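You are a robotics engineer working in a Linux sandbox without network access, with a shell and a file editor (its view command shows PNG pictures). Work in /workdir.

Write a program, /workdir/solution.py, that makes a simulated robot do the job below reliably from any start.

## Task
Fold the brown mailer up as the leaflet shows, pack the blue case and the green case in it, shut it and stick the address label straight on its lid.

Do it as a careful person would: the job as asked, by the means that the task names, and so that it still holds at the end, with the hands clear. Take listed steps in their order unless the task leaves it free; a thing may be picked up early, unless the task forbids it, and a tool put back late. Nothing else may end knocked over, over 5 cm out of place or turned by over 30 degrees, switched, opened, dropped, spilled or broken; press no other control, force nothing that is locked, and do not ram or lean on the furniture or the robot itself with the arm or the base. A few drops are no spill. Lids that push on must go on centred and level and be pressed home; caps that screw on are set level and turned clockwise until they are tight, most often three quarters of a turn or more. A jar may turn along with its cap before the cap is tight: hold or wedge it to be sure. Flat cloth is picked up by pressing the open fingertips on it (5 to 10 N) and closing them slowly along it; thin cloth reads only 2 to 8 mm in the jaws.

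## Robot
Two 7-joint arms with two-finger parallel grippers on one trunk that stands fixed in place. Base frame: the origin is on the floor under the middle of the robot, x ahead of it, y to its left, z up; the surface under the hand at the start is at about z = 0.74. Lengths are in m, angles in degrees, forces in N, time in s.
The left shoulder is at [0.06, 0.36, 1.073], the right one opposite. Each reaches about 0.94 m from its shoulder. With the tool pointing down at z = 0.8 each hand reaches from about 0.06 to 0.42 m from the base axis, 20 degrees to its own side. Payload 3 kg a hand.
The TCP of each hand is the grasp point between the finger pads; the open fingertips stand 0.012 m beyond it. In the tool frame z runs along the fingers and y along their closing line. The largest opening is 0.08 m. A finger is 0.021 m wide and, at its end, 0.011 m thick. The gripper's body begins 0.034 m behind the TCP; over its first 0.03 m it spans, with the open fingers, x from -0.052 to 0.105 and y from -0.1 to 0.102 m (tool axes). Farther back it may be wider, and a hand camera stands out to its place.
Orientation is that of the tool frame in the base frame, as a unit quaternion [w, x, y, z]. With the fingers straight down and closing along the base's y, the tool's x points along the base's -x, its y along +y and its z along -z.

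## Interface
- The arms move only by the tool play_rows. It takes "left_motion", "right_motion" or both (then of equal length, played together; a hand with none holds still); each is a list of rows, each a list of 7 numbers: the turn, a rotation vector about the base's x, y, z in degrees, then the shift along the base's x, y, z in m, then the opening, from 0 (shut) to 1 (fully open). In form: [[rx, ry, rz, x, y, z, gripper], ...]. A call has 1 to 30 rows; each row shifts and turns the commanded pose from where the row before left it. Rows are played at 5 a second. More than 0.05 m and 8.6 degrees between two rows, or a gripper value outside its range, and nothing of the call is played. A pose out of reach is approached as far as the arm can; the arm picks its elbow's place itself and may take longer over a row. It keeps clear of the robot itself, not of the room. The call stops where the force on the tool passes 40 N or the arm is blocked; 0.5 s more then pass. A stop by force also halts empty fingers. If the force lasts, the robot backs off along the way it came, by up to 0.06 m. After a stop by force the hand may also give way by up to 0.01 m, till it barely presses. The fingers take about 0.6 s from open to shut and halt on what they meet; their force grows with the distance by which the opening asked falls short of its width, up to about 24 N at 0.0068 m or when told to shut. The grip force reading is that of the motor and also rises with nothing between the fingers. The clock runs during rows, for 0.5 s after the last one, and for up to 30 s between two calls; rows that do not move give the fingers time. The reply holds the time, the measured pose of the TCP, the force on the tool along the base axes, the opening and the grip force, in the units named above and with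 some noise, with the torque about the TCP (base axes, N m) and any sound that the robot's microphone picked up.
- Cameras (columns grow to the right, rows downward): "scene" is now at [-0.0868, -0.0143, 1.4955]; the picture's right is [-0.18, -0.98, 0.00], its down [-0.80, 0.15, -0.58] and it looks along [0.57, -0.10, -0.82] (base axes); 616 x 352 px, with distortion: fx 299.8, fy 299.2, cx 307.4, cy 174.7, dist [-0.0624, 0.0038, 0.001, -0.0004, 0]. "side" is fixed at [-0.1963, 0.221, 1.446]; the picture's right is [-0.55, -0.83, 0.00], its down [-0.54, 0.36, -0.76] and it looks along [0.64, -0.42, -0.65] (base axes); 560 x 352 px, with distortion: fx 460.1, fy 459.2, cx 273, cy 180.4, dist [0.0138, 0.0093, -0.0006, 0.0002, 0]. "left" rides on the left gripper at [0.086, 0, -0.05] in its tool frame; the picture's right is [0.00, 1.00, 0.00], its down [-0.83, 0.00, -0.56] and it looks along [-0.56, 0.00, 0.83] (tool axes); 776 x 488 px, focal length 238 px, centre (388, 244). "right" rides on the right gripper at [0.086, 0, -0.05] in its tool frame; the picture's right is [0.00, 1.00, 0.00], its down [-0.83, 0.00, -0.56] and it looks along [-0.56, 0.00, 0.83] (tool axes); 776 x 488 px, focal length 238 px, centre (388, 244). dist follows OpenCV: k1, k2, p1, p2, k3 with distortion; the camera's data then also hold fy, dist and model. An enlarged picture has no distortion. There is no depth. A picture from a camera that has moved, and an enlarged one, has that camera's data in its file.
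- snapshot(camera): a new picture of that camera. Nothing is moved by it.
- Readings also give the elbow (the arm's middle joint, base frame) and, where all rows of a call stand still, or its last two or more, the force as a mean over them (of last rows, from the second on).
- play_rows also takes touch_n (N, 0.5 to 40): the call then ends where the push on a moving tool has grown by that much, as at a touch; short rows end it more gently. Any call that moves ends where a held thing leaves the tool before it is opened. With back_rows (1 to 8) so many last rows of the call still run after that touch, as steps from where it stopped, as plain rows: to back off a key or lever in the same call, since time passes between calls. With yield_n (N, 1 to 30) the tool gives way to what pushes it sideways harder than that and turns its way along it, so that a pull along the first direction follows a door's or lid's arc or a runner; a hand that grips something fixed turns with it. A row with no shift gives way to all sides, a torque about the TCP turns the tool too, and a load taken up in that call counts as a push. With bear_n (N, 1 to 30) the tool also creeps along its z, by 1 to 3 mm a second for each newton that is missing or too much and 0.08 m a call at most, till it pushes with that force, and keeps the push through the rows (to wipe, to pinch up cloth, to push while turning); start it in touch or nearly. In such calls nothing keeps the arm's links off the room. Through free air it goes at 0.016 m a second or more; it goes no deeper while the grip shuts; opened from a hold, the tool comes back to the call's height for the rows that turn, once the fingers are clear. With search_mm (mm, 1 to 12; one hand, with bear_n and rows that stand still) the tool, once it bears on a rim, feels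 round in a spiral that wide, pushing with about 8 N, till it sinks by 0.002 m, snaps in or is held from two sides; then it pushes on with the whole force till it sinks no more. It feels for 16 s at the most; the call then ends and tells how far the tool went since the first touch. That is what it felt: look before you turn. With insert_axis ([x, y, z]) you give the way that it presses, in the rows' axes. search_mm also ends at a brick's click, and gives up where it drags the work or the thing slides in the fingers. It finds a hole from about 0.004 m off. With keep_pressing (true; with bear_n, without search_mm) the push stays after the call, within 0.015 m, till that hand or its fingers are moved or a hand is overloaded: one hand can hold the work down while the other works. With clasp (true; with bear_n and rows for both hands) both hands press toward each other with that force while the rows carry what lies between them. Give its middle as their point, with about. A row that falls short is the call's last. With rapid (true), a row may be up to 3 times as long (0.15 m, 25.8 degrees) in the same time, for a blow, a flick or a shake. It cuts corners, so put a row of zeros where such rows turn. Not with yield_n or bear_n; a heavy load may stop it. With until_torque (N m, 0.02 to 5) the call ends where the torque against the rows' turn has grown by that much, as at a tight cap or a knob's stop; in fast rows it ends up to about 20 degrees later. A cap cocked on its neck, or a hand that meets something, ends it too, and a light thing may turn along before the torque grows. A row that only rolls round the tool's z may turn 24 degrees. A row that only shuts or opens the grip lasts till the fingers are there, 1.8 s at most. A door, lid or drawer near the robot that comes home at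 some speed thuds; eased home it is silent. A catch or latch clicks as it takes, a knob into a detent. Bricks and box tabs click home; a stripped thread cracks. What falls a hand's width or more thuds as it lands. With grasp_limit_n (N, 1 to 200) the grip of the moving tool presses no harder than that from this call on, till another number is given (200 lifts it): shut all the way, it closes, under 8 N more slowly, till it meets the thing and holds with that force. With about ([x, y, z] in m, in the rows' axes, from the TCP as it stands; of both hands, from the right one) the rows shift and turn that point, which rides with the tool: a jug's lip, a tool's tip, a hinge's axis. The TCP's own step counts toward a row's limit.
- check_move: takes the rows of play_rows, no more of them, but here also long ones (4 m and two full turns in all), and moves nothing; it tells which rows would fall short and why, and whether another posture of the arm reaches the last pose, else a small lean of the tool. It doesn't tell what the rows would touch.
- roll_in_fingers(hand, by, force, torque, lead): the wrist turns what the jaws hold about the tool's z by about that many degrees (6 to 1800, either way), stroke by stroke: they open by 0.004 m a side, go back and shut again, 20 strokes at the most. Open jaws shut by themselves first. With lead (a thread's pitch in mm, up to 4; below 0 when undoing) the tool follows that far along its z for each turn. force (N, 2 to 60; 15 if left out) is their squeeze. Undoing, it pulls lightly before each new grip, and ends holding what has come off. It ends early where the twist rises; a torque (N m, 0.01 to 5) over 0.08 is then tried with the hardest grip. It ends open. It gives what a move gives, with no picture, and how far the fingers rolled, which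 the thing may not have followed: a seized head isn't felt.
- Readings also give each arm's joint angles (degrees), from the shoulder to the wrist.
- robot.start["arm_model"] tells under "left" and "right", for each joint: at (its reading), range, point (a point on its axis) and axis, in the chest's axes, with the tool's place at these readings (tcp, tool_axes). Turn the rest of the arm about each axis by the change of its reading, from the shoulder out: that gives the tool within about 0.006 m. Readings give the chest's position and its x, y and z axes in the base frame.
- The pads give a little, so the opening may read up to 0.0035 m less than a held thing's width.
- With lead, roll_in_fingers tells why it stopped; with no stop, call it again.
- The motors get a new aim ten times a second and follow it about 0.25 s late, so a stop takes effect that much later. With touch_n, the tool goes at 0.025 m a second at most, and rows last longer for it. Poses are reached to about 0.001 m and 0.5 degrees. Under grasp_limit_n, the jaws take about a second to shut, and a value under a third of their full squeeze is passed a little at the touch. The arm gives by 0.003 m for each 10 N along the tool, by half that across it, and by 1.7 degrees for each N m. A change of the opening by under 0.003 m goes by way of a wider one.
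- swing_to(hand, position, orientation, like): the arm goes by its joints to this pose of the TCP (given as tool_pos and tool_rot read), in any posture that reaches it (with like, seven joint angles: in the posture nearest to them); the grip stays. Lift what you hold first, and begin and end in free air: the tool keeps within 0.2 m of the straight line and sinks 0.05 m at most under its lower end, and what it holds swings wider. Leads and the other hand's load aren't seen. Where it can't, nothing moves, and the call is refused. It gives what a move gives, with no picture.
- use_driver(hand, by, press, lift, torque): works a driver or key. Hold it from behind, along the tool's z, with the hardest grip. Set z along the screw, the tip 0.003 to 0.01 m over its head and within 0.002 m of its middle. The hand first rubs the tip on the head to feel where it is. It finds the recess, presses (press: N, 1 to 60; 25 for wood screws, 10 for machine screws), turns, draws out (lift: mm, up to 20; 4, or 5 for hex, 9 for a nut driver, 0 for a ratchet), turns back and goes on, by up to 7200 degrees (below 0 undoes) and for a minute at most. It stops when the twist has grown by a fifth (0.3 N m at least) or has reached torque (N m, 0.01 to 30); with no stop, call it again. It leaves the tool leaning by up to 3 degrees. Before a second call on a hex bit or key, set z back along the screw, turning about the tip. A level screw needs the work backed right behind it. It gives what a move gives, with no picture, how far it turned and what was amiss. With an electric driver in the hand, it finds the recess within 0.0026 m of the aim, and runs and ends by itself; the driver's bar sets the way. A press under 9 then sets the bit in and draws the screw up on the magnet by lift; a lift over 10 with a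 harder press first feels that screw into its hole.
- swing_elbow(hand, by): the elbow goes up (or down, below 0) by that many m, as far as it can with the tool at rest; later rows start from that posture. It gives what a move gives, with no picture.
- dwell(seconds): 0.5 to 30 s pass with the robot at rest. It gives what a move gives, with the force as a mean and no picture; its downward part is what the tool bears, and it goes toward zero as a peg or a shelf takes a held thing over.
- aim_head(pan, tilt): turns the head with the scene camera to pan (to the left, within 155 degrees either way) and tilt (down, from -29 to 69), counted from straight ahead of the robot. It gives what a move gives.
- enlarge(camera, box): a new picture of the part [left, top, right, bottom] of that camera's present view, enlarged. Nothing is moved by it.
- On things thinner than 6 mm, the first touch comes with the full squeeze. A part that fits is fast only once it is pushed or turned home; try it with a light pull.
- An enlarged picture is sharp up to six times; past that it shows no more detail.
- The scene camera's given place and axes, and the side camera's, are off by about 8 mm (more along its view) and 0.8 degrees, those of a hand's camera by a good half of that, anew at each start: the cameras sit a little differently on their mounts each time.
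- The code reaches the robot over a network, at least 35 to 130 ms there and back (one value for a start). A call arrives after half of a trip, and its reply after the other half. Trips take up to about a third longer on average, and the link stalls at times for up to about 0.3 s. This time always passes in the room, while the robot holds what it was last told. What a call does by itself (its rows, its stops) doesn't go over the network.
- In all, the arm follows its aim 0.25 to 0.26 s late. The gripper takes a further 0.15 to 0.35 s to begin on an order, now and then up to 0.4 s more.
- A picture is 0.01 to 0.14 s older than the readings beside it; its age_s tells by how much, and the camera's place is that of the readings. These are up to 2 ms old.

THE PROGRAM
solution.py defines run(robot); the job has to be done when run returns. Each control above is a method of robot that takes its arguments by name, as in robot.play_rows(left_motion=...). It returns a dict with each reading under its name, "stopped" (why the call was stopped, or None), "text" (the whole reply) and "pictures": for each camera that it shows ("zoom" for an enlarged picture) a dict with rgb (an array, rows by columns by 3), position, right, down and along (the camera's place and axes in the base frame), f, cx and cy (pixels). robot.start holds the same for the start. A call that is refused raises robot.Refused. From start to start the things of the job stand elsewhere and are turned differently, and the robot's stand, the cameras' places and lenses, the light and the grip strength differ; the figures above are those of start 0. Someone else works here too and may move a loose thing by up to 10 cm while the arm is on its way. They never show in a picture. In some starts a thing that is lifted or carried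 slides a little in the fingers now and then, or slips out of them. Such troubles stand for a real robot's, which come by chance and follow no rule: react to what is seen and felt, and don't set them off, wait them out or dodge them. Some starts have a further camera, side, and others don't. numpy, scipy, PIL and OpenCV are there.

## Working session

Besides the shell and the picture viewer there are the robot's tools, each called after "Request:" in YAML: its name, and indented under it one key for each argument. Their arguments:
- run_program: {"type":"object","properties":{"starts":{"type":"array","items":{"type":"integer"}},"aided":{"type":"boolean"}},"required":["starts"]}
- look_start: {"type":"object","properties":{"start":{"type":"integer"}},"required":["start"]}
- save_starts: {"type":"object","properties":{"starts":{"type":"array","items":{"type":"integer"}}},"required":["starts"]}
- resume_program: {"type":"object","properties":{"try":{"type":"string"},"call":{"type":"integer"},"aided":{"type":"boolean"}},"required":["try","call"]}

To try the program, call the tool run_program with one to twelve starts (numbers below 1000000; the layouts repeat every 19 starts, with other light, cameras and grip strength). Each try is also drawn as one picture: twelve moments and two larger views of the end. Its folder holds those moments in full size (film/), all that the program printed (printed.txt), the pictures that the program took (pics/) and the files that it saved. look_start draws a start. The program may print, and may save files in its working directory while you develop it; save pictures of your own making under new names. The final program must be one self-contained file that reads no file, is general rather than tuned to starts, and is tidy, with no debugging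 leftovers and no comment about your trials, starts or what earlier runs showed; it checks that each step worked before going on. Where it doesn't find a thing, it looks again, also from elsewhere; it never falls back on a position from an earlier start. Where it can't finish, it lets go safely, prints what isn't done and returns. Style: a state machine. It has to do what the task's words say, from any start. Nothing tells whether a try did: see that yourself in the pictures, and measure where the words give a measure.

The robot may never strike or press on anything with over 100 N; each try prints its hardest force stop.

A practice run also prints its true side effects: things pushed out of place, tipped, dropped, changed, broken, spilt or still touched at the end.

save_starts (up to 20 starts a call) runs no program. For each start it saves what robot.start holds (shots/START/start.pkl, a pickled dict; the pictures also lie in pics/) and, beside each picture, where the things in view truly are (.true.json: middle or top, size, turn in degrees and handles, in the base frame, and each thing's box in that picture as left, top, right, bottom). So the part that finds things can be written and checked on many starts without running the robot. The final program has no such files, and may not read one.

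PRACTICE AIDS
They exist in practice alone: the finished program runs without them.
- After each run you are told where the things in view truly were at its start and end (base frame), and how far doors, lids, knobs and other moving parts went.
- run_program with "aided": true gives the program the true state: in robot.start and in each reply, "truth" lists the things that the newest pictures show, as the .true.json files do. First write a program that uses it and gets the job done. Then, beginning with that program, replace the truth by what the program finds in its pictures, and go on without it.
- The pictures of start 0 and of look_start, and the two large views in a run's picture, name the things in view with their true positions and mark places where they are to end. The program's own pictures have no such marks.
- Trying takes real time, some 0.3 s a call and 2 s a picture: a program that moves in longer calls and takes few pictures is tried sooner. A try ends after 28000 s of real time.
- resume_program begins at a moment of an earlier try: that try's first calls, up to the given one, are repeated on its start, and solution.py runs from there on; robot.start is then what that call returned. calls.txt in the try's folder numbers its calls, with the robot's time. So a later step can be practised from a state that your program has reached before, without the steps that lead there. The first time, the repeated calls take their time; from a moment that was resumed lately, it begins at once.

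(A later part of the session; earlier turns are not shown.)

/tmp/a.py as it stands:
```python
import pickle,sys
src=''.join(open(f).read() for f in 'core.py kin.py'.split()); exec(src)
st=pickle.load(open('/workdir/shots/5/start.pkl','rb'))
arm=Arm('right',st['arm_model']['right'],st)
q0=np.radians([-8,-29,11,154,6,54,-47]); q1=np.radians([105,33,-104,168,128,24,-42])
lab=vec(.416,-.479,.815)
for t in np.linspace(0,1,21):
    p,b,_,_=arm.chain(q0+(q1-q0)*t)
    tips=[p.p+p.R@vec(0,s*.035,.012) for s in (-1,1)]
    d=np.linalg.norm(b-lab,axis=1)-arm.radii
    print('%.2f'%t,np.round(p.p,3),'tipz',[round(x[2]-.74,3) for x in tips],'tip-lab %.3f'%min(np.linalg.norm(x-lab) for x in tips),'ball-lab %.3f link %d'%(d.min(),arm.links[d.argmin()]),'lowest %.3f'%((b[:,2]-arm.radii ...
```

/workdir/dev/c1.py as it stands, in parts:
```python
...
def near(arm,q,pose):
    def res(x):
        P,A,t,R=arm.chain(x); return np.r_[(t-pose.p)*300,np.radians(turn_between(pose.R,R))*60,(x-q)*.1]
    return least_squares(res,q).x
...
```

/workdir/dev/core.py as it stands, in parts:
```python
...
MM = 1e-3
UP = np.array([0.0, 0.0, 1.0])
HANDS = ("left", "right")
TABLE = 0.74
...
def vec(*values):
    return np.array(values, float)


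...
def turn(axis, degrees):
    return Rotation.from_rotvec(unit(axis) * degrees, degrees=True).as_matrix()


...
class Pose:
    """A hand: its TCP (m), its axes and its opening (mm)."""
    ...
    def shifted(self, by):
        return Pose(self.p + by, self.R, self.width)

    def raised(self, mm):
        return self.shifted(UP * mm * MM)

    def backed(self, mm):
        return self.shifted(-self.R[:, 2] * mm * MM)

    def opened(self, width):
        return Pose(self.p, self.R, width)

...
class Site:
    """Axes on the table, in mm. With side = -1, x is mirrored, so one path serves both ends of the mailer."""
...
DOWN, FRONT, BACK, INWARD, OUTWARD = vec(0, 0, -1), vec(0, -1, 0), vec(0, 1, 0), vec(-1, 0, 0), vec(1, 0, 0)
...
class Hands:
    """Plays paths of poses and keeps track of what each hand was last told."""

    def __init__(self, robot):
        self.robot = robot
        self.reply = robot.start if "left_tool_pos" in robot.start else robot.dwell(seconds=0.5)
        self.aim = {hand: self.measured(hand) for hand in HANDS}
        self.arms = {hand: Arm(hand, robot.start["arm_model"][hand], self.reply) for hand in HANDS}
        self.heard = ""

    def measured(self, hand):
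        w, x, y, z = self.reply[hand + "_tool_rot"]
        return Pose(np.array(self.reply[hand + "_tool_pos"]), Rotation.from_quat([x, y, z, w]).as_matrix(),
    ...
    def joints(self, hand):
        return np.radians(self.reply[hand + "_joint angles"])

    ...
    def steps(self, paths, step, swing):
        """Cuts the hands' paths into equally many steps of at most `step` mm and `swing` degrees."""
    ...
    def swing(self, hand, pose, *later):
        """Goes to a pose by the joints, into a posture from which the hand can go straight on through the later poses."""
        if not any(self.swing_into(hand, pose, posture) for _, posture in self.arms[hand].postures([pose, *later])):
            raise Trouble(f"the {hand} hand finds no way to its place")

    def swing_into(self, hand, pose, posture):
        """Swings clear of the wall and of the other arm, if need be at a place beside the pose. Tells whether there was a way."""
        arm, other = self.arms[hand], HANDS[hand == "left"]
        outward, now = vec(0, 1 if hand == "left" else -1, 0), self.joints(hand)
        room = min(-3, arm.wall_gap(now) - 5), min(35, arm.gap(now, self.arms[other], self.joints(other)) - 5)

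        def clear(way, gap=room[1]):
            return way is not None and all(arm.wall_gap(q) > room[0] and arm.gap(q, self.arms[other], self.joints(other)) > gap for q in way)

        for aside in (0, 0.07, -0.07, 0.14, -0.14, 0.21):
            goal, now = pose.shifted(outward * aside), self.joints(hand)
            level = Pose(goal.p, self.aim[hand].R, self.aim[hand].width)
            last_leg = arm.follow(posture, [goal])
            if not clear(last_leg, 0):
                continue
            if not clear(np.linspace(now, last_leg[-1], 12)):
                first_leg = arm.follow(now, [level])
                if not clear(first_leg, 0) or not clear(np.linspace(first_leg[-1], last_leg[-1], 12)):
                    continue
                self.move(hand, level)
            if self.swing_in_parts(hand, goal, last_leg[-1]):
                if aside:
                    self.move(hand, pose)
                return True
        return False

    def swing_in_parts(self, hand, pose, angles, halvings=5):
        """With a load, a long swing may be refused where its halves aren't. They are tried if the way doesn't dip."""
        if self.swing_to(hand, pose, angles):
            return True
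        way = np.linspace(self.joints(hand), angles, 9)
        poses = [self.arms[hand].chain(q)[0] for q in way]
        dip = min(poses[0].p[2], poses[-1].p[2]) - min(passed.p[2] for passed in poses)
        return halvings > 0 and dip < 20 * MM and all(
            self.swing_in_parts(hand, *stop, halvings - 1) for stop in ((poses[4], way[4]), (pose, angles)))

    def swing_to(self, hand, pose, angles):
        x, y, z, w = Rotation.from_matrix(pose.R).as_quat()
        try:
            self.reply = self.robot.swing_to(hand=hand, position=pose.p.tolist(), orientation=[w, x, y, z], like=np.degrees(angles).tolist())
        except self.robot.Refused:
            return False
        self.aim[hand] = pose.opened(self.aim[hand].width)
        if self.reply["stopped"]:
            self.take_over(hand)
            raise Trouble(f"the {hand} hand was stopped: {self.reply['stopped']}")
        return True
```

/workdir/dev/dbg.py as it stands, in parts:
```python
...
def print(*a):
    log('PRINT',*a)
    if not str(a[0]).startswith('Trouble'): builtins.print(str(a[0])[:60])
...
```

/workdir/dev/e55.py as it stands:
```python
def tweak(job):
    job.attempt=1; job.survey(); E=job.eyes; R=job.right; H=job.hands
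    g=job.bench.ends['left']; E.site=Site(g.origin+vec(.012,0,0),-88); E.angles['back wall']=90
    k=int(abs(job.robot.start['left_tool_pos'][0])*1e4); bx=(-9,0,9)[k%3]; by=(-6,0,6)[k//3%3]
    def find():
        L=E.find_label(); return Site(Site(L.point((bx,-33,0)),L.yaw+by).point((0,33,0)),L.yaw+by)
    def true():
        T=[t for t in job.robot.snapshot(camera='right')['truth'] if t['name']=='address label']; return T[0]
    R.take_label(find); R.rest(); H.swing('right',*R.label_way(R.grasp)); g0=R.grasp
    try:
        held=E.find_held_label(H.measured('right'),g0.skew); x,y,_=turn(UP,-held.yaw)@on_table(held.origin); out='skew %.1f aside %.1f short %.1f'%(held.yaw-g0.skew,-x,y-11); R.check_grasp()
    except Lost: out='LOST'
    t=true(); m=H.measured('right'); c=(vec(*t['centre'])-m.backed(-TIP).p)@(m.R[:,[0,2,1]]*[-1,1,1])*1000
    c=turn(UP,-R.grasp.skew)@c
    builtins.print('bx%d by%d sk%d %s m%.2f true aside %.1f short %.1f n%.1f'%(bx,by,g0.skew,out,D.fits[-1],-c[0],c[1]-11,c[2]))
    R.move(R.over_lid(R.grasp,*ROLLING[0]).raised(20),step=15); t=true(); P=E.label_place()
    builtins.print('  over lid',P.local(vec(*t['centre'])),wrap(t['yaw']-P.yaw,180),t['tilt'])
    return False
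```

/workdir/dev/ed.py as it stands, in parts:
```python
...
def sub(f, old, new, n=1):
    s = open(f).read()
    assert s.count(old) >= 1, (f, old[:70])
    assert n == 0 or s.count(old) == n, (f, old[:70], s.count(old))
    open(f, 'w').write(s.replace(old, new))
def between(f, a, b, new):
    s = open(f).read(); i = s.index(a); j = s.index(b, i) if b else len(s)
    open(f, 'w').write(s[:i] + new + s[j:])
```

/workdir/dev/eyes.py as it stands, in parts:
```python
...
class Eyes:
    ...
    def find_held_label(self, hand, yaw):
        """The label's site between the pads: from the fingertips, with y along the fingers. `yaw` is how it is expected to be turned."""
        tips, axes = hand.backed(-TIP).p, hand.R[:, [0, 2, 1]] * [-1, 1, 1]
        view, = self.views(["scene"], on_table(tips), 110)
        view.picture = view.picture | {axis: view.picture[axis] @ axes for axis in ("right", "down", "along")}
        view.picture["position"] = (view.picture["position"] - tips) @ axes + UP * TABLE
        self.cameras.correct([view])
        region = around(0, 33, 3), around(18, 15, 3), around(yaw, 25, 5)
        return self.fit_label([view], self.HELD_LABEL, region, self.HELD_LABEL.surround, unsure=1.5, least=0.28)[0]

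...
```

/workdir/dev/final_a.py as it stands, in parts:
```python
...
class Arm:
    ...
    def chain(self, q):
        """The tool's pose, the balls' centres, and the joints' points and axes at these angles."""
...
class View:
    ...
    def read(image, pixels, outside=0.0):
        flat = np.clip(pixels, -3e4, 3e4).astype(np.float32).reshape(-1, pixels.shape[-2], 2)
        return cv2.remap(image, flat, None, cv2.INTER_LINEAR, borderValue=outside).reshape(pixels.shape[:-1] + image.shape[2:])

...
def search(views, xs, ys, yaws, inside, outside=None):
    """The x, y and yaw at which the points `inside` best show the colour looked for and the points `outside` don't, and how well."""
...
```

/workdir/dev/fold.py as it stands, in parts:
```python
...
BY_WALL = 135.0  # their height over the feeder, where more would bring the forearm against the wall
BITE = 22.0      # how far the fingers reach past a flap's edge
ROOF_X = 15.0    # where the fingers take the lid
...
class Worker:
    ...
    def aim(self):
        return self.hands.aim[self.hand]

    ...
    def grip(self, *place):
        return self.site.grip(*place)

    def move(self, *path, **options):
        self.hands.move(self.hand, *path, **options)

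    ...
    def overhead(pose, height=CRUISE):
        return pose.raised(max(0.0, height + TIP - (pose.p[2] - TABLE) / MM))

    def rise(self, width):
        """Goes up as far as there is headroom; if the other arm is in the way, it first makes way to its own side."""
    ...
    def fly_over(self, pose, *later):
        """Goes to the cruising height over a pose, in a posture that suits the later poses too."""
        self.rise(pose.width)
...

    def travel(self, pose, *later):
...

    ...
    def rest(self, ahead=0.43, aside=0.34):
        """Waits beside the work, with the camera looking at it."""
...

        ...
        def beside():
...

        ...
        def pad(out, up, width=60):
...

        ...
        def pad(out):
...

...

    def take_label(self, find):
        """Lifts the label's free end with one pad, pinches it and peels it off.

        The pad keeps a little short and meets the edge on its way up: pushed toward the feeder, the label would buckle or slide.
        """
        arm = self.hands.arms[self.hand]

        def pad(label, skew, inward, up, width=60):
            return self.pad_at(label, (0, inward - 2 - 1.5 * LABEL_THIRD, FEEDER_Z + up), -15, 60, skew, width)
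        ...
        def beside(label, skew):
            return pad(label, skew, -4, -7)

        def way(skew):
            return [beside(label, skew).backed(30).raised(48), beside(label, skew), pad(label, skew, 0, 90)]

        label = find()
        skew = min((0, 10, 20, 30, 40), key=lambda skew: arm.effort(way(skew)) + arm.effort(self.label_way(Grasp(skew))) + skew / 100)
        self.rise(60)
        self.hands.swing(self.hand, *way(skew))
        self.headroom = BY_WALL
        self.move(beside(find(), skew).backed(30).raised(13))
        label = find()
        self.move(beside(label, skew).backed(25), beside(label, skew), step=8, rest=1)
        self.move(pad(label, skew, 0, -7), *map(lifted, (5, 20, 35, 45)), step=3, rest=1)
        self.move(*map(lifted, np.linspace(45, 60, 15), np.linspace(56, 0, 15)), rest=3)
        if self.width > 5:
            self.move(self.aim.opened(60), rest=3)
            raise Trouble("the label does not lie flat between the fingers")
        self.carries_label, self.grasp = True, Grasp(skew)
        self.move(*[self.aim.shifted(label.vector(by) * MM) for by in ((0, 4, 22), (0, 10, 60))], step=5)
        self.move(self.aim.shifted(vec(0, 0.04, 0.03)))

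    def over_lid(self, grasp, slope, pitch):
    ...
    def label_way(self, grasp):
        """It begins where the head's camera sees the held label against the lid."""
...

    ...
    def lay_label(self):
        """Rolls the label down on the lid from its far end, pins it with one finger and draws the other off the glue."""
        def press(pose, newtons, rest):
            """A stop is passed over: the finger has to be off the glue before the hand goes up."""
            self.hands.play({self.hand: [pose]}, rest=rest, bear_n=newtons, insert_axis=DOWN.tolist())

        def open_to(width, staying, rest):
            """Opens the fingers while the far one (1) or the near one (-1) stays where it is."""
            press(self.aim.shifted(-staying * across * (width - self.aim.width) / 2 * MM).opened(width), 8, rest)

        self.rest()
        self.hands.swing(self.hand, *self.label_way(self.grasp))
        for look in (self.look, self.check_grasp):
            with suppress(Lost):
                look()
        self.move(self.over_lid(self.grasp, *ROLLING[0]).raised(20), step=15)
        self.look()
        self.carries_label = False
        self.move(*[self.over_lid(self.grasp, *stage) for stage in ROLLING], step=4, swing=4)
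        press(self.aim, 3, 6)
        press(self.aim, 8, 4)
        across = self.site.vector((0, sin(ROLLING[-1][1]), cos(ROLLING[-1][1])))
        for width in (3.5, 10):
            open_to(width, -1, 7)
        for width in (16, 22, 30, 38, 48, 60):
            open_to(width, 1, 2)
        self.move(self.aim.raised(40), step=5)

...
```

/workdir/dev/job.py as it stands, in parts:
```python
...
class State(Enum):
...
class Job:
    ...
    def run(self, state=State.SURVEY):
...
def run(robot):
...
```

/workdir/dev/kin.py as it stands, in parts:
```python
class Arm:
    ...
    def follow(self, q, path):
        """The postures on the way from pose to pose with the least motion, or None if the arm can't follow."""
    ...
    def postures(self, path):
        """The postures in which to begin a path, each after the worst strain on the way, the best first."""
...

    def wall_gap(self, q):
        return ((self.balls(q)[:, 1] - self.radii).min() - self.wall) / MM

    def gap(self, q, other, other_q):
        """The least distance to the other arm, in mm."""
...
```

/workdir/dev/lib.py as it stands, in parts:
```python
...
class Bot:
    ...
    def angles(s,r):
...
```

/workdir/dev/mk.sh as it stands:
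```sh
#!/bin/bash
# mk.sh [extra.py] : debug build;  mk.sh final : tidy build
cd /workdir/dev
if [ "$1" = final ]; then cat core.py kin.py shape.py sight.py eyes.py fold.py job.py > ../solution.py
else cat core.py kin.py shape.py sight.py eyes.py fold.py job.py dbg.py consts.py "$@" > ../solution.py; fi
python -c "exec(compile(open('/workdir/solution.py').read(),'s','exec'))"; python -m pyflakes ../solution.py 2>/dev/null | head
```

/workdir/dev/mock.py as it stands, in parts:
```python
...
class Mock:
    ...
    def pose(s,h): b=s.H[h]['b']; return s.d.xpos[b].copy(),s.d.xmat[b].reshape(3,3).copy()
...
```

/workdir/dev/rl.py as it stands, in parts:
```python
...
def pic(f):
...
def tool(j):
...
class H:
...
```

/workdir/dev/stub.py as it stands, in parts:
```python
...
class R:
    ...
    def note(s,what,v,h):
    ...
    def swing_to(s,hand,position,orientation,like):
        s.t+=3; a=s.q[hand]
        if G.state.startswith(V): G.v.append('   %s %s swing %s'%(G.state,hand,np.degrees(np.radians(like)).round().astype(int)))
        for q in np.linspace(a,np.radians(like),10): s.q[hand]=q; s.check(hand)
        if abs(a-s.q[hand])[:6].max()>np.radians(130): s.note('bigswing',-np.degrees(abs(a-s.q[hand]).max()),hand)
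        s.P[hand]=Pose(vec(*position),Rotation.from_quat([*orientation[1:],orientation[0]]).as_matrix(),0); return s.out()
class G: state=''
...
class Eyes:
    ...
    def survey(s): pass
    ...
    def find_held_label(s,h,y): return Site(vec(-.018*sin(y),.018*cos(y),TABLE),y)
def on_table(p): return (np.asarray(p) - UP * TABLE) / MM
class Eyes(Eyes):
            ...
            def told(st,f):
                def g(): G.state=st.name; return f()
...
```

```bash
cd /workdir/dev; sed -i "s/'core.py kin.py'/'core.py kin.py consts.py'/; s/st\['arm_model'\]\['right'\]/MODEL['right']/" /tmp/a.py; python /tmp/a.py; sed -n 60,104p stub.py; cat obst.py
cat > /tmp/b.py <<'EOF'
import sys; sys.argv=['x']; __name__='m'
exec(open('/workdir/dev/rl.py').read())
for s in (0,3,9,15,1,2,4,6,17,7):
    d=f'/workdir/runs/083_start{s}/'; z=sorted(glob.glob(d+'pics/*_zoom.png'))[-1]; n=int(re.search(r'pics/(\d+)_',z)[1]); r=pic(d+'pics/%03d_right.png'%(n+1))
    q=np.radians([float(x) for x in re.findall(r'q\[(.*?)\]',open(d+'log.txt').read())[-1].split()])
    h=H(s%19,tool(r),1); h.q=q; E=Eyes(None,h); P=pic(z); E.picture=lambda c,a,r:P
    sk=int(re.search(r'sk(\d+)',open(d+'printed.txt').read())[1]); info=[]
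    _s=search
    def search2(*a): o=_s(*a); info.append('c%.2f'%o[1]); return o[0],1
    globals()['search']=search2
    _f=E.cameras.fit
    def f2(*a,**k): o=_f(*a,**k); info.append('m%.2f'%o.matched); return o
    E.cameras.fit=f2
    try: L=E.find_held_label(h.P,sk); x,y,_=turn(UP,-L.yaw)@on_table(L.origin); info.append('skew %.1f aside %.1f short %.1f'%(L.yaw-sk,-x,y-11))
    except Lost: info.append('lost')
    globals()['search']=_s
    print(s,*info,'|',re.search(r'bx.*',open(d+'printed.txt').read())[0])
EOF
python /tmp/b.py
```

```text
0.00 [ 0.433 -0.341  1.028] tipz [np.float64(0.276), np.float64(0.275)] tip-lab 0.235 ball-lab 0.269 link 7 lowest 0.273
0.05 [ 0.431 -0.323  1.008] tipz [np.float64(0.253), np.float64(0.26)] tip-lab 0.224 ball-lab 0.243 link 7 lowest 0.273
0.10 [ 0.429 -0.308  0.989] tipz [np.float64(0.229), np.float64(0.245)] tip-lab 0.216 ball-lab 0.216 link 7 lowest 0.264
0.15 [ 0.426 -0.295  0.969] tipz [np.float64(0.206), np.float64(0.229)] tip-lab 0.209 ball-lab 0.190 link 7 lowest 0.234
0.20 [ 0.422 -0.284  0.949] tipz [np.float64(0.183), np.float64(0.213)] tip-lab 0.204 ball-lab 0.164 link 7 lowest 0.204
0.25 [ 0.417 -0.277  0.928] tipz [np.float64(0.161), np.float64(0.195)] tip-lab 0.199 ball-lab 0.139 link 7 lowest 0.175
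0.30 [ 0.412 -0.274  0.907] tipz [np.float64(0.138), np.float64(0.176)] tip-lab 0.194 ball-lab 0.117 link 7 lowest 0.149
0.35 [ 0.405 -0.274  0.887] tipz [np.float64(0.117), np.float64(0.157)] tip-lab 0.189 ball-lab 0.098 link 7 lowest 0.124
0.40 [ 0.399 -0.278  0.867] tipz [np.float64(0.097), np.float64(0.137)] tip-lab 0.182 ball-lab 0.082 link 7 lowest 0.103
0.45 [ 0.392 -0.285  0.848] tipz [np.float64(0.078), np.float64(0.118)] tip-lab 0.175 ball-lab 0.071 link 7 lowest 0.086
0.50 [ 0.386 -0.297  0.831] tipz [np.float64(0.062), np.float64(0.1)] tip-lab 0.166 ball-lab 0.064 link 7 lowest 0.072
0.55 [ 0.38  -0.312  0.817] tipz [np.float64(0.05), np.float64(0.084)] tip-lab 0.155 ball-lab 0.063 link 7 lowest 0.063
0.60 [ 0.375 -0.331  0.807] tipz [np.float64(0.041), np.float64(0.072)] tip-lab 0.143 ball-lab 0.065 link 7 lowest 0.059
0.65 [ 0.372 -0.351  0.801] tipz [np.float64(0.036), np.float64(0.065)] tip-lab 0.130 ball-lab 0.070 link 7 lowest 0.058
0.70 [ 0.37  -0.373  0.8  ] tipz [np.float64(0.036), np.float64(0.062)] tip-lab 0.115 ball-lab 0.058 link 7 lowest 0.062
0.75 [ 0.37  -0.395  0.804] tipz [np.float64(0.041), np.float64(0.065)] tip-lab 0.100 ball-lab 0.051 link 7 lowest 0.069
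0.80 [ 0.371 -0.417  0.813] tipz [np.float64(0.05), np.float64(0.074)] tip-lab 0.084 ball-lab 0.056 link 7 lowest 0.078
0.85 [ 0.374 -0.436  0.827] tipz [np.float64(0.064), np.float64(0.088)] tip-lab 0.064 ball-lab 0.069 link 7 lowest 0.091
0.90 [ 0.378 -0.454  0.845] tipz [np.float64(0.081), np.float64(0.107)] tip-lab 0.052 ball-lab 0.083 link 7 lowest 0.104
0.95 [ 0.382 -0.468  0.866] tipz [np.float64(0.101), np.float64(0.131)] tip-lab 0.060 ball-lab 0.097 link 7 lowest 0.119
1.00 [ 0.387 -0.479  0.89 ] tipz [np.float64(0.123), np.float64(0.158)] tip-lab 0.071 ball-lab 0.114 link 7 lowest 0.134
        s.angles={p:0. for p in ['front wall','back wall','lid','tuck flap']+[h+' '+p for h in HANDS for p in('front ear','back ear','outer wall','wall top','inner wall','lid wing')]}
    def check_mailer(s): s.n+=1
    def foresee(s,g,m=()): s.angles.update(g)
    def foresee_move(s,about,shift,by):
        o=about+shift*.93+turn(UP,by*.93)@(s.site.origin-about); s.site=Site(vec(*o[:2],TABLE),s.site.yaw+by*.93)
    def settle(s): pass
    def slopes(s): return s.angles['back wall'],s.angles['back wall']+s.angles['lid']
    def survey(s): pass
    def find_case(s,c): G.c=c; return s.cases[c]
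    def share_in_box(s,c): return 1
    def find_label(s): return s.label
    def label_still_fed(s): return False
    def find_held_label(s,h,y): return Site(vec(-.018*sin(y),.018*cos(y),TABLE),y)
def on_table(p): return (np.asarray(p) - UP * TABLE) / MM
class Eyes(Eyes):
    def find_stuck_label(s): return s.label_place(),0
    def label_place(s): return Site(s.site.point((19,0,0)),s.site.yaw)
_draw=Worker.draw
def draw(s,goal): _draw(s,goal); G.E.site=Site(goal.origin+vec(*DXY,0),goal.yaw+DYAW)
Worker.draw=draw
import os; DYAW=float(os.environ.get('DYAW',0)); DXY=eval(os.environ.get('DXY','0,0'))
_park=Worker.park_case
def park(s,place,o,r): _park(s,place,o,r); G.E.cases[G.c]=place
Worker.park_case=park
_sw=Hands.swing
def sw(s,hand,*path):
    try: return _sw(s,hand,*path)
    except Trouble:
        a=s.arms[hand]; o=HANDS[hand=='left']; P=a.postures(list(path)); G.v.append('   NOWAY %s %s now %s'%(hand,[p.p.round(3) for p in path],np.degrees(s.joints(hand)).round())+''.join('\n      %.1f %s gap %.0f wall %.0f'%(c,np.degrees(q).round(),a.gap(q,s.arms[o],s.joints(o)),a.wall_gap(q)) for c,q in P[:3])); raise KeyboardInterrupt
Hands.swing=sw
def one(k):
    G.k=k; G.v=[]; r=R(k); o=io.StringIO()
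    with contextlib.redirect_stdout(o):
        try:
            job=Job(r)
            def told(st,f):
                def g(): G.state=st.name; return f()
                return g
            job.steps={k:told(k,f) for k,f in job.steps.items()}; job.run()
        except KeyboardInterrupt: print('NOWAY',G.state,G.v[-1])
        except Exception: traceback.print_exc(file=o)
    if V: return '\n'.join([str(k)]+G.v)
    return '%d t%.0f looks %d %s  %s'%(k,r.t,G.E.n,o.getvalue().strip()[:600].replace('The mailer is folded, packed, shut and labelled.','ok'),'; '.join('%s %.0f'%(' '.join(a),abs(v) if a[3] in('q4','bigswing') else v) for a,v in r.notes.items()))
with mp.Pool(2) as p:
    for s in p.imap(one,eval(sys.argv[1])): print(s,flush=True)
"""obstacle boxes of a layout; needs core+kin"""
from lay import things
import numpy as np
def boxes(k,right=None,front=None):
    B=[]
    for t in things(k):
        n=t['name']
        if n.startswith(('brown','case','address','guide pin','pin block')) or 'size' not in t or 'foot_top_z' not in t: continue
        z0,z1=t['foot_top_z']; y=np.radians(t['yaw']); R=np.array([[np.cos(y),-np.sin(y),0],[np.sin(y),np.cos(y),0],[0,0,1]]); c=np.r_[t['c'][:2],(z0+z1)/2]; h=np.r_[t['size'][:2],z1-z0]/2
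        if n=='leaflet': continue
        if n=='label feeder': h[2]+=.001
        B.append((n,c,R,h))
    if not any(b[0]=='label feeder' for b in B):
        t=[t for t in things(k) if t['name']=='address label'][0]; y=np.radians(t['yaw']); R=np.array([[np.cos(y),-np.sin(y),0],[np.sin(y),np.cos(y),0],[0,0,1]]); B.append(('label feeder',np.r_[t['c'][:2],.7775]+R[:,1]*.05,R,np.array([.06,.059,.0385])))
    a=np.radians(27); R=np.array([[np.cos(a),0,np.sin(a)],[0,1,0],[-np.sin(a),0,np.cos(a)]]); B.append(('leaflet',np.array([front+.38,right+.44,.74])+R[:,2]*.149,R,np.array([.002,.29,.149])))
    P=[t['c'] for t in things(k) if t['name']=='guide pin']
    if len(P)<2: P=[(front+d,right+.879) for d in(.07,.12)]
    for p in P: B.append(('pin',np.r_[p[:2],.79],np.eye(3),np.array([.006,.006,.049])))
    return B
def clearance(B,C,r):
    out={}
    for n,c,R,h in B:
        d=abs((C-c)@R)-h; g=(np.linalg.norm(np.maximum(d,0),axis=1)+np.minimum(d.max(1),0)-r)*1000; i=g.argmin()
        if n not in out or g[i]<out[n][0]: out[n]=(g[i],i)
    return out
ROD=['upper','elbow','fore','bulge','wrist','l6','l7','body','cam']
0 c0.31 m0.76 skew -2.3 aside 12.8 short 10.8 | bx9 by6 sk10 LOST m0.74 true aside 6.9 short 7.7 n-0.4
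3 c0.20 m0.79 skew -0.7 aside -6.0 short -9.1 | bx-9 by0 sk10 LOST m0.63 true aside -9.8 short 6.7 n1.3
9 c0.14 m0.17 lost | bx-9 by0 sk10 LOST m0.13 true aside -12.5 short 3.2 n-0.7
15 c0.14 m0.42 lost | bx0 by0 sk10 LOST m0.50 true aside -0.5 short 3.8 n-0.1
1 c0.27 m0.83 skew 3.3 aside -2.2 short 0.3 | bx0 by-6 sk0 skew 3.7 aside -1.1 short 2.2 m0.76 true aside 0.1 short 6.6 n0.5
2 c0.48 m0.71 skew 0.0 aside 8.3 short 21.7 | bx0 by0 sk0 skew 0.1 aside -0.7 short 14.8 m0.76 true aside 1.8 short 11.0 n-0.4
4 c0.38 m0.78 skew 0.5 aside 6.9 short 11.6 | bx9 by0 sk10 skew 0.6 aside 10.8 short 10.4 m0.80 true aside 8.6 short 8.0 n-0.7
6 c0.46 m0.79 skew -3.5 aside 12.4 short 16.5 | bx9 by6 sk0 skew -4.0 aside 13.7 short 7.8 m0.81 true aside 11.8 short 11.4 n0.5
17 c0.25 m0.82 skew -0.3 aside -15.7 short -2.5 | bx-9 by0 sk0 skew 0.6 aside -10.6 short 3.3 m0.73 true aside -9.7 short 6.5 n0.2
7 c0.01 m0.00 lost | bx9 by0 sk10 LOST m0.00 true aside -233.7 short 106.8 n184.8
```

```bash
cd /workdir/dev; python - <<'EOF'
s=open('stub.py').read()
s=s.replace("job.steps={k:told(k,f) for k,f in job.steps.items()}; job.run()",
"""job.steps={k:told(k,f) for k,f in job.steps.items()}
            if os.environ.get('FROM'):
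                job.attempt=1; job.survey(); g=job.bench.ends['left']; G.E.site=Site(g.origin+vec(*DXY,0),g.yaw+DYAW); G.E.angles.update({'back wall':90,'lid':90}); job.run(State[os.environ['FROM']])
            else: job.run()""")
s=s.replace("        if abs(a-s.q[hand])[:6].max()>np.radians(130)",
"""        z=[s.A[hand].chain(q)[0].p[2]*1000-740 for q in np.linspace(a,s.q[hand],15)]
        if min(z)<min(z[0],z[-1],215)-15: s.note('dip%.0f>%.0f'%(z[0],z[-1]),min(z),hand)
        if abs(a-s.q[hand])[:6].max()>np.radians(130)""")
open('stub.py','w').write(s)
EOF
nproc; time FROM=HOME DYAW=2 DXY=.012,0 python stub.py "range(19)"
```

```text
2
0 t178 looks 8 ok  PEEL r take_label dip252>152 61; PEEL r rest dip181>282 93; LABEL r lay_label dip282>193 123; LABEL r rest dip252>282 155
1 t178 looks 8 ok  HOME l hold pin/l7 19; PEEL l let_go pin/l7 21
2 t178 looks 8 ok  HOME l hold pin/l7 17; PEEL l let_go pin/l7 19; PEEL r take_label bigswing 132; LABEL r lay_label dip282>193 176
3 t178 looks 8 ok  HOME l hold pin/l7 18; PEEL l let_go pin/l7 20; PEEL r take_label wall -5; LABEL r lay_label dip282>193 153; LABEL r rest dip252>282 197
4 t178 looks 8 ok  LABEL r lay_label dip282>193 152; LABEL r rest dip252>282 196
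5 t178 looks 8 ok  HOME l hold pin/l7 20; PEEL l let_go pin/l7 22; PEEL r take_label feeder/body 6; PEEL r take_label q4 170; PEEL r take_label dip252>152 41; PEEL r rise q4 169; PEEL r rest q4 169; PEEL r rest dip181>282 56; LABEL r lay_label dip282>193 123; LABEL r rest dip252>282 155
6 t178 looks 8 ok  HOME l hold pin/l7 19; PEEL l let_go pin/l7 21; PEEL r take_label dip252>154 119; PEEL r rest dip182>282 162
7 t178 looks 8 ok  HOME l hold pin/l7 16; PEEL l let_go pin/l7 18; LABEL r lay_label dip282>193 153
8 t178 looks 8 ok  HOME l hold pin/l7 14; PEEL l let_go pin/l7 16; LABEL r lay_label dip282>193 157
9 t178 looks 8 ok  LABEL r lay_label dip282>193 150
10 t178 looks 8 ok  HOME l hold pin/l7 16; PEEL l let_go pin/l7 18
11 t178 looks 8 ok  HOME l hold pin/l7 15; PEEL l let_go pin/l7 18; LABEL r lay_label dip282>193 158
12 t178 looks 8 ok  HOME l hold pin/l7 16; PEEL l let_go pin/l7 18; LABEL r lay_label dip282>193 130; LABEL r rest dip252>282 165
13 t178 looks 8 ok  HOME l hold pin/l7 18; PEEL l let_go pin/l7 20
14 t178 looks 8 ok  SEAT r rise wall -3; SEAT r rest wall -3; LABEL r lay_label dip282>193 164
15 t178 looks 8 ok  HOME l hold pin/l7 20; PEEL l let_go pin/l7 22; LABEL r lay_label dip282>193 149
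16 t178 looks 8 ok  HOME l hold pin/l7 16; PEEL l let_go pin/l7 18; LABEL r lay_label dip282>193 157
17 t178 looks 8 ok  HOME l hold pin/l7 19; PEEL l let_go pin/l7 21
18 t178 looks 8 ok  HOME l hold pin/l7 19; PEEL l let_go pin/l7 21; LABEL r lay_label dip282>193 128; LABEL r rest dip252>282 162
real	1m33.275s
user	2m29.843s
sys	0m0.131s
```

```bash
cd /workdir/dev; mkdir -p old83; cp core.py kin.py shape.py sight.py eyes.py fold.py job.py old83/; grep -n "def lay_label" -A18 old82/fold.py | tail -8; cat > /tmp/e.py <<'EOF'
from ed import *
sub('fold.py',"""        self.rest()
        self.hands.swing(self.hand, *self.label_way(self.grasp))
""","""        self.rest()
        self.travel(*self.label_way(self.grasp))
""")
sub('fold.py',"""            return [beside(label, skew).backed(30).raised(48), beside(label, skew), pad(label, skew, 0, 90)]
""","""            near = beside(label, skew).backed(30).raised(48)
            return [self.overhead(near.shifted(OFF_FEEDER)), near, beside(label, skew), pad(label, skew, 0, 90)]
""")
sub('fold.py',"""        self.rise(60)
        self.hands.swing(self.hand, *way(skew))
        self.headroom = BY_WALL
""","""        entry, near, *later = way(skew)
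        self.rise(60)
        self.hands.swing(self.hand, entry, near, *later)
        self.headroom = BY_WALL
        self.move(near.raised(20), near)
""")
sub('fold.py',"""        self.move(self.aim.shifted(vec(0, 0.04, 0.03)))
""","""        self.move(entry.opened(0), step=25)
""")
sub('fold.py',"""BITE = 22.0 ""","""OFF_FEEDER = vec(0.09, 0.09, 0)  # from there to where the hand has room to swing (m)
BITE = 22.0 """)
sub('eyes.py',"unsure=1.5, least=0.28)[0]","unsure=1.5, least=0.15)[0]")
EOF
PYTHONPATH=. python /tmp/e.py; time FROM=PEEL DYAW=2 DXY=.012,0 python stub.py "range(19)"
```

```text
649-        self.hands.swing(self.hand, *self.label_way(self.skew))
650-        with suppress(Lost):
651-            self.look()
652-        self.move(self.over_lid(self.skew, *ROLLING[0]).raised(20), step=15)
653-        self.look()
654-        self.carries_label = False
655-        self.move(*[self.over_lid(self.skew, *stage) for stage in ROLLING], step=4, swing=4)
656-        press(self.aim, 3, 6)
0 t141 looks 4 ok  PEEL r rest bigswing 141; LABEL r lay_label dip282>252 152; LABEL r rest dip252>282 158
1 t141 looks 4 ok  
2 t141 looks 4 ok  PEEL r take_label dip282>252 112; PEEL r rest dip252>282 110; LABEL r lay_label dip282>252 188; LABEL r rest dip252>282 199
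3 t141 looks 4 ok  PEEL r take_label wall -5; LABEL r lay_label dip282>252 189
4 t141 looks 4 ok  PEEL r take_label feeder/body 9; PEEL r take_label dip282>252 61; PEEL r rest feeder/body 8; PEEL r rest dip252>282 60; LABEL r lay_label dip282>252 158; LABEL r rest dip252>282 162
5 t141 looks 4 ok  PEEL r take_label dip282>252 79; PEEL r take_label bigswing 136; PEEL r take_label q4 170; PEEL r rest dip252>282 96; PEEL r rest bigswing 147; LABEL r lay_label dip282>252 152; LABEL r rest dip252>282 158
6 t141 looks 4 ok  
7 t141 looks 4 ok  PEEL r take_label dip282>252 80; PEEL r take_label q4 167; PEEL r rest dip252>282 100; PEEL r rest bigswing 136; LABEL r lay_label dip282>252 151; LABEL r rest dip252>282 157
8 t141 looks 4 ok  LABEL r lay_label dip282>252 192
9 t141 looks 4 ok  LABEL r lay_label dip282>252 151; LABEL r rest dip252>282 161
10 t141 looks 4 ok  LABEL r lay_label dip282>252 192
11 t141 looks 4 ok  LABEL r lay_label dip282>252 195
12 t141 looks 4 ok  LABEL r lay_label dip282>252 192
13 t141 looks 4 ok  
14 t141 looks 4 ok  SEAT r rise wall -3; SEAT r rest wall -3; LABEL r lay_label dip282>252 182
15 t141 looks 4 ok  LABEL r lay_label dip282>252 174
16 t141 looks 4 ok  LABEL r lay_label dip282>252 193
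17 t141 looks 4 ok  
18 t141 looks 4 ok  PEEL r take_label wall -20; LABEL r lay_label dip282>252 159; LABEL r rest dip252>282 164
real	1m35.619s
user	2m34.327s
sys	0m0.221s
```

```bash
cd /workdir/dev; cp old83/fold.py fold.py; cat > /tmp/e.py <<'EOF'
from ed import *
sub('fold.py',"""        self.rest()
        self.hands.swing(self.hand, *self.label_way(self.grasp))
""","""        self.rest()
        self.travel(*self.label_way(self.grasp))
""")
between('core.py',"    def swing_into(self, hand, pose, posture):","    def swing_to(self, hand, pose, angles):",'''    def swing_into(self, hand, pose, posture):
        """Swings clear of the wall, the other arm and the things on the bench, if need be beside or over the pose. Tells whether there was a way."""
        arm, other = self.arms[hand], HANDS[hand == "left"]
        outward, now = vec(0, 1 if hand == "left" else -1, 0), self.joints(hand)
        room = min(-3, arm.wall_gap(now) - 5), min(35, arm.gap(now, self.arms[other], self.joints(other)) - 5)

        def clear(way, gap=room[1]):
            return way is not None and all(arm.wall_gap(q) > room[0] and arm.gap(q, self.arms[other], self.joints(other)) > gap for q in way)

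        def swingable(start, end):
            way = np.linspace(start, end, 12)
            return clear(way) and (min(arm.heights([start, end])) > self.SAFE_HEIGHT or arm.dip(way) < 15)

        shifts = [outward * aside for aside in (0, 0.07, -0.07, 0.14, -0.14, 0.21)]
        if arm.heights([posture])[0] < self.SAFE_HEIGHT:
            shifts[1:1] = [vec(ahead, 0, 0.1) - outward * 0.07 for ahead in (0.05, 0.12)]
        for shift in shifts:
            goal, now = pose.shifted(shift), self.joints(hand)
            level = Pose(goal.p, self.aim[hand].R, self.aim[hand].width)
            last_leg = arm.follow(posture, [goal])
            if not clear(last_leg, 0):
                continue
            if not swingable(now, last_leg[-1]):
                first_leg = arm.follow(now, [level])
                if not clear(first_leg, 0) or not swingable(first_leg[-1], last_leg[-1]):
                    continue
                self.move(hand, level)
            if self.swing_in_parts(hand, goal, last_leg[-1]):
                if shift.any():
                    self.move(hand, pose)
                return True
        return False

    def swing_in_parts(self, hand, pose, angles, halvings=5):
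        """With a load, a long swing may be refused where its halves aren't. They are tried if the way doesn't dip."""
        if self.swing_to(hand, pose, angles):
            return True
        arm, way = self.arms[hand], np.linspace(self.joints(hand), angles, 9)
        return halvings > 0 and arm.dip(way) < 20 and all(
            self.swing_in_parts(hand, *stop, halvings - 1) for stop in ((arm.chain(way[4])[0], way[4]), (pose, angles)))

''')
sub('core.py','''    """Plays paths of poses and keeps track of what each hand was last told."""
''','''    """Plays paths of poses and keeps track of what each hand was last told."""

    SAFE_HEIGHT = 225.0  # a swing between higher places may sink as far as the robot lets it
''')
sub('kin.py','''    def wall_gap(self, q):''','''    def heights(self, way):
        return [(self.chain(q)[0].p[2] - TABLE) / MM for q in way]

    def dip(self, way):
        """How far the tool sinks under the way's lower end, in mm."""
        return min(self.heights([way[0], way[-1]])) - min(self.heights(way))

    def wall_gap(self, q):''')
EOF
cat ed.py; PYTHONPATH=. python /tmp/e.py; grep -n "def swing" core.py; sed -i 's/if min(z)<min(z\[0\],z\[-1\],215)-15:/if min(z)<min(z[0],z[-1])-15 and min(z[0],z[-1])<230:/' stub.py; time FROM=HOME DYAW=2 DXY=.012,0 python stub.py "range(19)" | sed 's/[A-Z]* l [a-z_]* pin.l7 [0-9]*;*//g'
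```

```text
import re
def sub(f, old, new, n=1):
    s = open(f).read()
    assert s.count(old) >= 1, (f, old[:70])
    assert n == 0 or s.count(old) == n, (f, old[:70], s.count(old))
    open(f, 'w').write(s.replace(old, new))
def between(f, a, b, new):
    s = open(f).read(); i = s.index(a); j = s.index(b, i) if b else len(s)
    open(f, 'w').write(s[:i] + new + s[j:])
212:    def swing(self, hand, pose, *later):
217:    def swing_into(self, hand, pose, posture):
226:        def swingable(start, end):
250:    def swing_in_parts(self, hand, pose, angles, halvings=5):
258:    def swing_to(self, hand, pose, angles):
0 t183 looks 8 ok  PEEL r take_label bigswing 165; PEEL r rest bigswing 168
1 t180 looks 8 ok   
2 t180 looks 8 ok    PEEL r take_label bigswing 132
3 t180 looks 8 ok    PEEL r take_label wall -5
4 t180 looks 8 ok  
5 t184 looks 8 ok    PEEL r take_label q4 169; PEEL r take_label bigswing 138; PEEL r rise q4 167; PEEL r rest q4 167; PEEL r rest REACH 0; PEEL r rest bigswing 164
6 t184 looks 8 ok    PEEL r rest q4 169; PEEL r rest bigswing 154
7 t180 looks 8 ok   
8 t180 looks 8 ok   
9 t180 looks 8 ok  
10 t180 looks 8 ok   
11 t180 looks 8 ok   
12 t180 looks 8 ok   
13 t180 looks 8 ok   
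14 t180 looks 8 ok  SEAT r rise wall -3; SEAT r rest wall -3
15 t180 looks 8 ok   
16 t180 looks 8 ok   
17 t180 looks 8 ok   
18 t180 looks 8 ok   
real	1m32.856s
user	2m29.810s
sys	0m0.229s
```

```bash
cd /workdir/dev; cp core.py /tmp/core_generic.py; sed -i "s|G.v.append('   %s %s swing %s'%(G.state,hand,np.degrees(np.radians(like)).round().astype(int)))|G.v.append('   %s %s swing %s -> %s at %s'%(G.state,hand,np.degrees(a).round().astype(int),np.round(like).astype(int),np.round(position,3)))|" stub.py; FROM=HOME DYAW=2 DXY=.012,0 python stub.py "[0,5,6]" PEEL,LABEL | grep -v -E "pin/|left"
cp old83/core.py core.py; cat > /tmp/e.py <<'EOF'
from ed import *
between('core.py',"        way = np.linspace(self.joints(hand), angles, 9)","    def swing_to(self, hand, pose, angles):",'''        arm, way = self.arms[hand], np.linspace(self.joints(hand), angles, 9)
        return halvings > 0 and arm.dip(way) < 20 and all(
            self.swing_in_parts(hand, *stop, halvings - 1) for stop in ((arm.chain(way[4])[0], way[4]), (pose, angles)))

''')
between('kin.py',"    def heights(self, way):","    def wall_gap(self, q):",'''    def dip(self, way):
        """How far the tool sinks under the way's lower end, in mm."""
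        heights = [self.chain(q)[0].p[2] / MM for q in way]
        return min(heights[0], heights[-1]) - min(heights)

''')
sub('fold.py',"""        self.hands.swing(self.hand, *way(skew))
        self.headroom = BY_WALL
""","""        detour = self.swing_low(*way(skew))
        self.headroom = BY_WALL
""")
sub('fold.py',"""        self.move(self.aim.shifted(vec(0, 0.04, 0.03)))
""","""        self.move(self.aim.shifted(vec(0, 0.04, 0.03)), *[pose.opened(0) for pose in detour])
""")
sub('fold.py',"""    def take_label(self, find):""",'''    def swing_low(self, pose, *later):
        """Swings to a pose over the feeder; by way of a higher place if the swing would dip to the label. Returns that detour."""
        arm, now = self.hands.arms[self.hand], self.hands.joints(self.hand)
        dips = any(arm.dip(np.linspace(now, posture, 12)) > 15 for _, posture in arm.postures([pose, *later])[:1])
        detour = [self.overhead(pose.shifted(vec(0.09, 0.09, 0)))] if dips else []
        self.hands.swing(self.hand, *detour, pose, *later)
        if detour:
            self.move(pose.raised(20), pose)
        return detour

    def take_label(self, find):''')
EOF
PYTHONPATH=. python /tmp/e.py; echo; FROM=HOME DYAW=2 DXY=.012,0 python stub.py "[0,5,6]" PEEL,LABEL | grep -v -E "pin/|left"
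```

```text
0
   PEEL right swing [ 17  -8  16 140   3  48 -62] -> [ 160    9 -150  145  130  -19  -42] at [ 0.478 -0.412  0.992]
     ! ('PEEL', 'r', 'take_label', 'bigswing') -165 ['take_label:625'] q[ 160    9 -150  145  130  -19  -42] p[ 455 -108  992]
   PEEL right swing [ 161   19 -142  146  152  -26  -54] -> [ -7 -28  10 154   6  54 -47] at [ 0.43  -0.34   1.022]
     ! ('PEEL', 'r', 'rest', 'bigswing') -168 ['fly_over:91', 'rest:115'] q[ -7 -28  10 154   6  54 -47] p[ 430 -340 1022]
   LABEL right swing [ -7 -28  10 154   6  54 -47] -> [113  46 -88 117  31  93  91] at [ 0.424 -0.094  0.992]
   LABEL right swing [107  46 -85 114  30  92  90] -> [ -7 -28  10 154   6  54 -47] at [ 0.43  -0.34   1.022]
5
   PEEL right swing [ 16  -8  16 140   3  48 -62] -> [ 136   43 -122  169   84   18   12] at [ 0.437 -0.405  0.992]
     ! ('PEEL', 'r', 'take_label', 'bigswing') -138 ['take_label:625'] q[ 136   43 -122  169   84   18   12] p[ 455 -112  992]
     ! ('PEEL', 'r', 'rest', 'REACH') 0 ['fly_over:91', 'rest:115'] q[ 138   29 -121  167  115    6  -20] p[ 414 -372  961]
   PEEL right swing [ 161   19 -134  143  157  -25  -59] -> [ -3 -27  16 153   9  54 -39] at [ 0.43  -0.27   1.022]
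     ! ('PEEL', 'r', 'rest', 'bigswing') -164 ['fly_over:91', 'rest:115'] q[ -3 -27  16 153   9  54 -39] p[ 430 -270 1022]
   LABEL right swing [ -7 -29  10 154   6  54 -47] -> [114  45 -88 118  30  93  91] at [ 0.424 -0.098  0.992]
   LABEL right swing [107  45 -85 115  29  91  90] -> [ -7 -28  10 154   6  54 -47] at [ 0.43  -0.34   1.022]
6
   PEEL right swing [ 17   9  15 119  -3  52 -58] -> [ 50  48 -56  91  32  35 110] at [ 0.824 -0.307  0.994]
   PEEL right swing [ 147   53 -127  169   42   30  100] -> [ -7 -28  10 154   6  54 -47] at [ 0.43  -0.34   1.022]
     ! ('PEEL', 'r', 'rest', 'bigswing') -154 ['fly_over:91', 'rest:115'] q[ -7 -28  10 154   6  54 -47] p[ 430 -340 1022]
   LABEL right swing [ -7 -28  10 154   6  54 -47] -> [ 75  26 -51 104  28  84 102] at [ 0.519 -0.05   0.992]
   LABEL right swing [ 65  27 -43  99  26  84 101] -> [ -7 -28  10 154   6  54 -47] at [ 0.43  -0.34   1.022]

0
   PEEL right swing [ 17  -8  16 140   3  48 -62] -> [-70  -5  81 136 135 -21 -46] at [ 0.518 -0.392  0.992]
     ! ('PEEL', 'r', 'swing_low', 'bigswing') -132 ['swing_low:608', 'take_label:635'] q[-70  -5  81 136 135 -21 -46] p[ 455 -108  992]
   PEEL right swing [-76  -8  85 134 145 -19 -56] -> [ -7 -28  10 154   6  54 -47] at [ 0.43  -0.34   1.022]
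     ! ('PEEL', 'r', 'rest', 'bigswing') -139 ['fly_over:91', 'rest:115'] q[ -7 -28  10 154   6  54 -47] p[ 518 -392  992]
   LABEL right swing [ -7 -28  10 154   6  54 -47] -> [113  46 -88 117  31  93  91] at [ 0.424 -0.094  0.992]
   LABEL right swing [107  46 -85 114  30  92  90] -> [ -7 -28  10 154   6  54 -47] at [ 0.43  -0.34   1.022]
5
   PEEL right swing [ 16  -8  16 140   3  48 -62] -> [ 129   37 -115  162   82   15   14] at [ 0.477 -0.385  0.992]
     ! ('PEEL', 'r', 'swing_low', 'bigswing') -130 ['swing_low:608', 'take_label:635'] q[ 129   37 -115  162   82   15   14] p[ 455 -112  992]
   PEEL right swing [ 143   26 -129  164   66    3   25] -> [ -7 -28  10 154   6  54 -47] at [ 0.43  -0.34   1.022]
     ! ('PEEL', 'r', 'rest', 'bigswing') -150 ['fly_over:91', 'rest:115'] q[ -7 -28  10 154   6  54 -47] p[ 477 -385  992]
   LABEL right swing [ -7 -28  10 154   6  54 -47] -> [114  45 -88 118  30  93  91] at [ 0.424 -0.098  0.992]
   LABEL right swing [107  45 -85 115  29  91  90] -> [ -7 -28  10 154   6  54 -47] at [ 0.43  -0.34   1.022]
6
   PEEL right swing [ 17   9  15 119  -3  52 -58] -> [ 44  55 -53  78  32  41 114] at [ 0.864 -0.287  0.992]
   PEEL right swing [ 44  55 -54  78  33  41 113] -> [ -7 -28  10 154   6  54 -47] at [ 0.43  -0.34   1.022]
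   LABEL right swing [ -7 -28  10 154   6  54 -47] -> [ 75  26 -51 104  28  84 102] at [ 0.519 -0.05   0.992]
   LABEL right swing [ 65  27 -43  99  26  84 101] -> [ -7 -28  10 154   6  54 -47] at [ 0.43  -0.34   1.022]
```

```bash
cd /workdir/dev; python - <<'EOF'
s=open('e55.py').read()
s=s.replace("bx=(-9,0,9)[k%3]; by=(-6,0,6)[k//3%3]","bx=by=0; R.fly_over(R.grip((15,-20,100),DOWN,OUTWARD,0))")
s=s.replace("H.swing('right',*R.label_way(R.grasp))","R.travel(*R.label_way(R.grasp))")
open('e56.py','w').write(s)
EOF
./mk.sh e56.py
```

```text
(no output)
```

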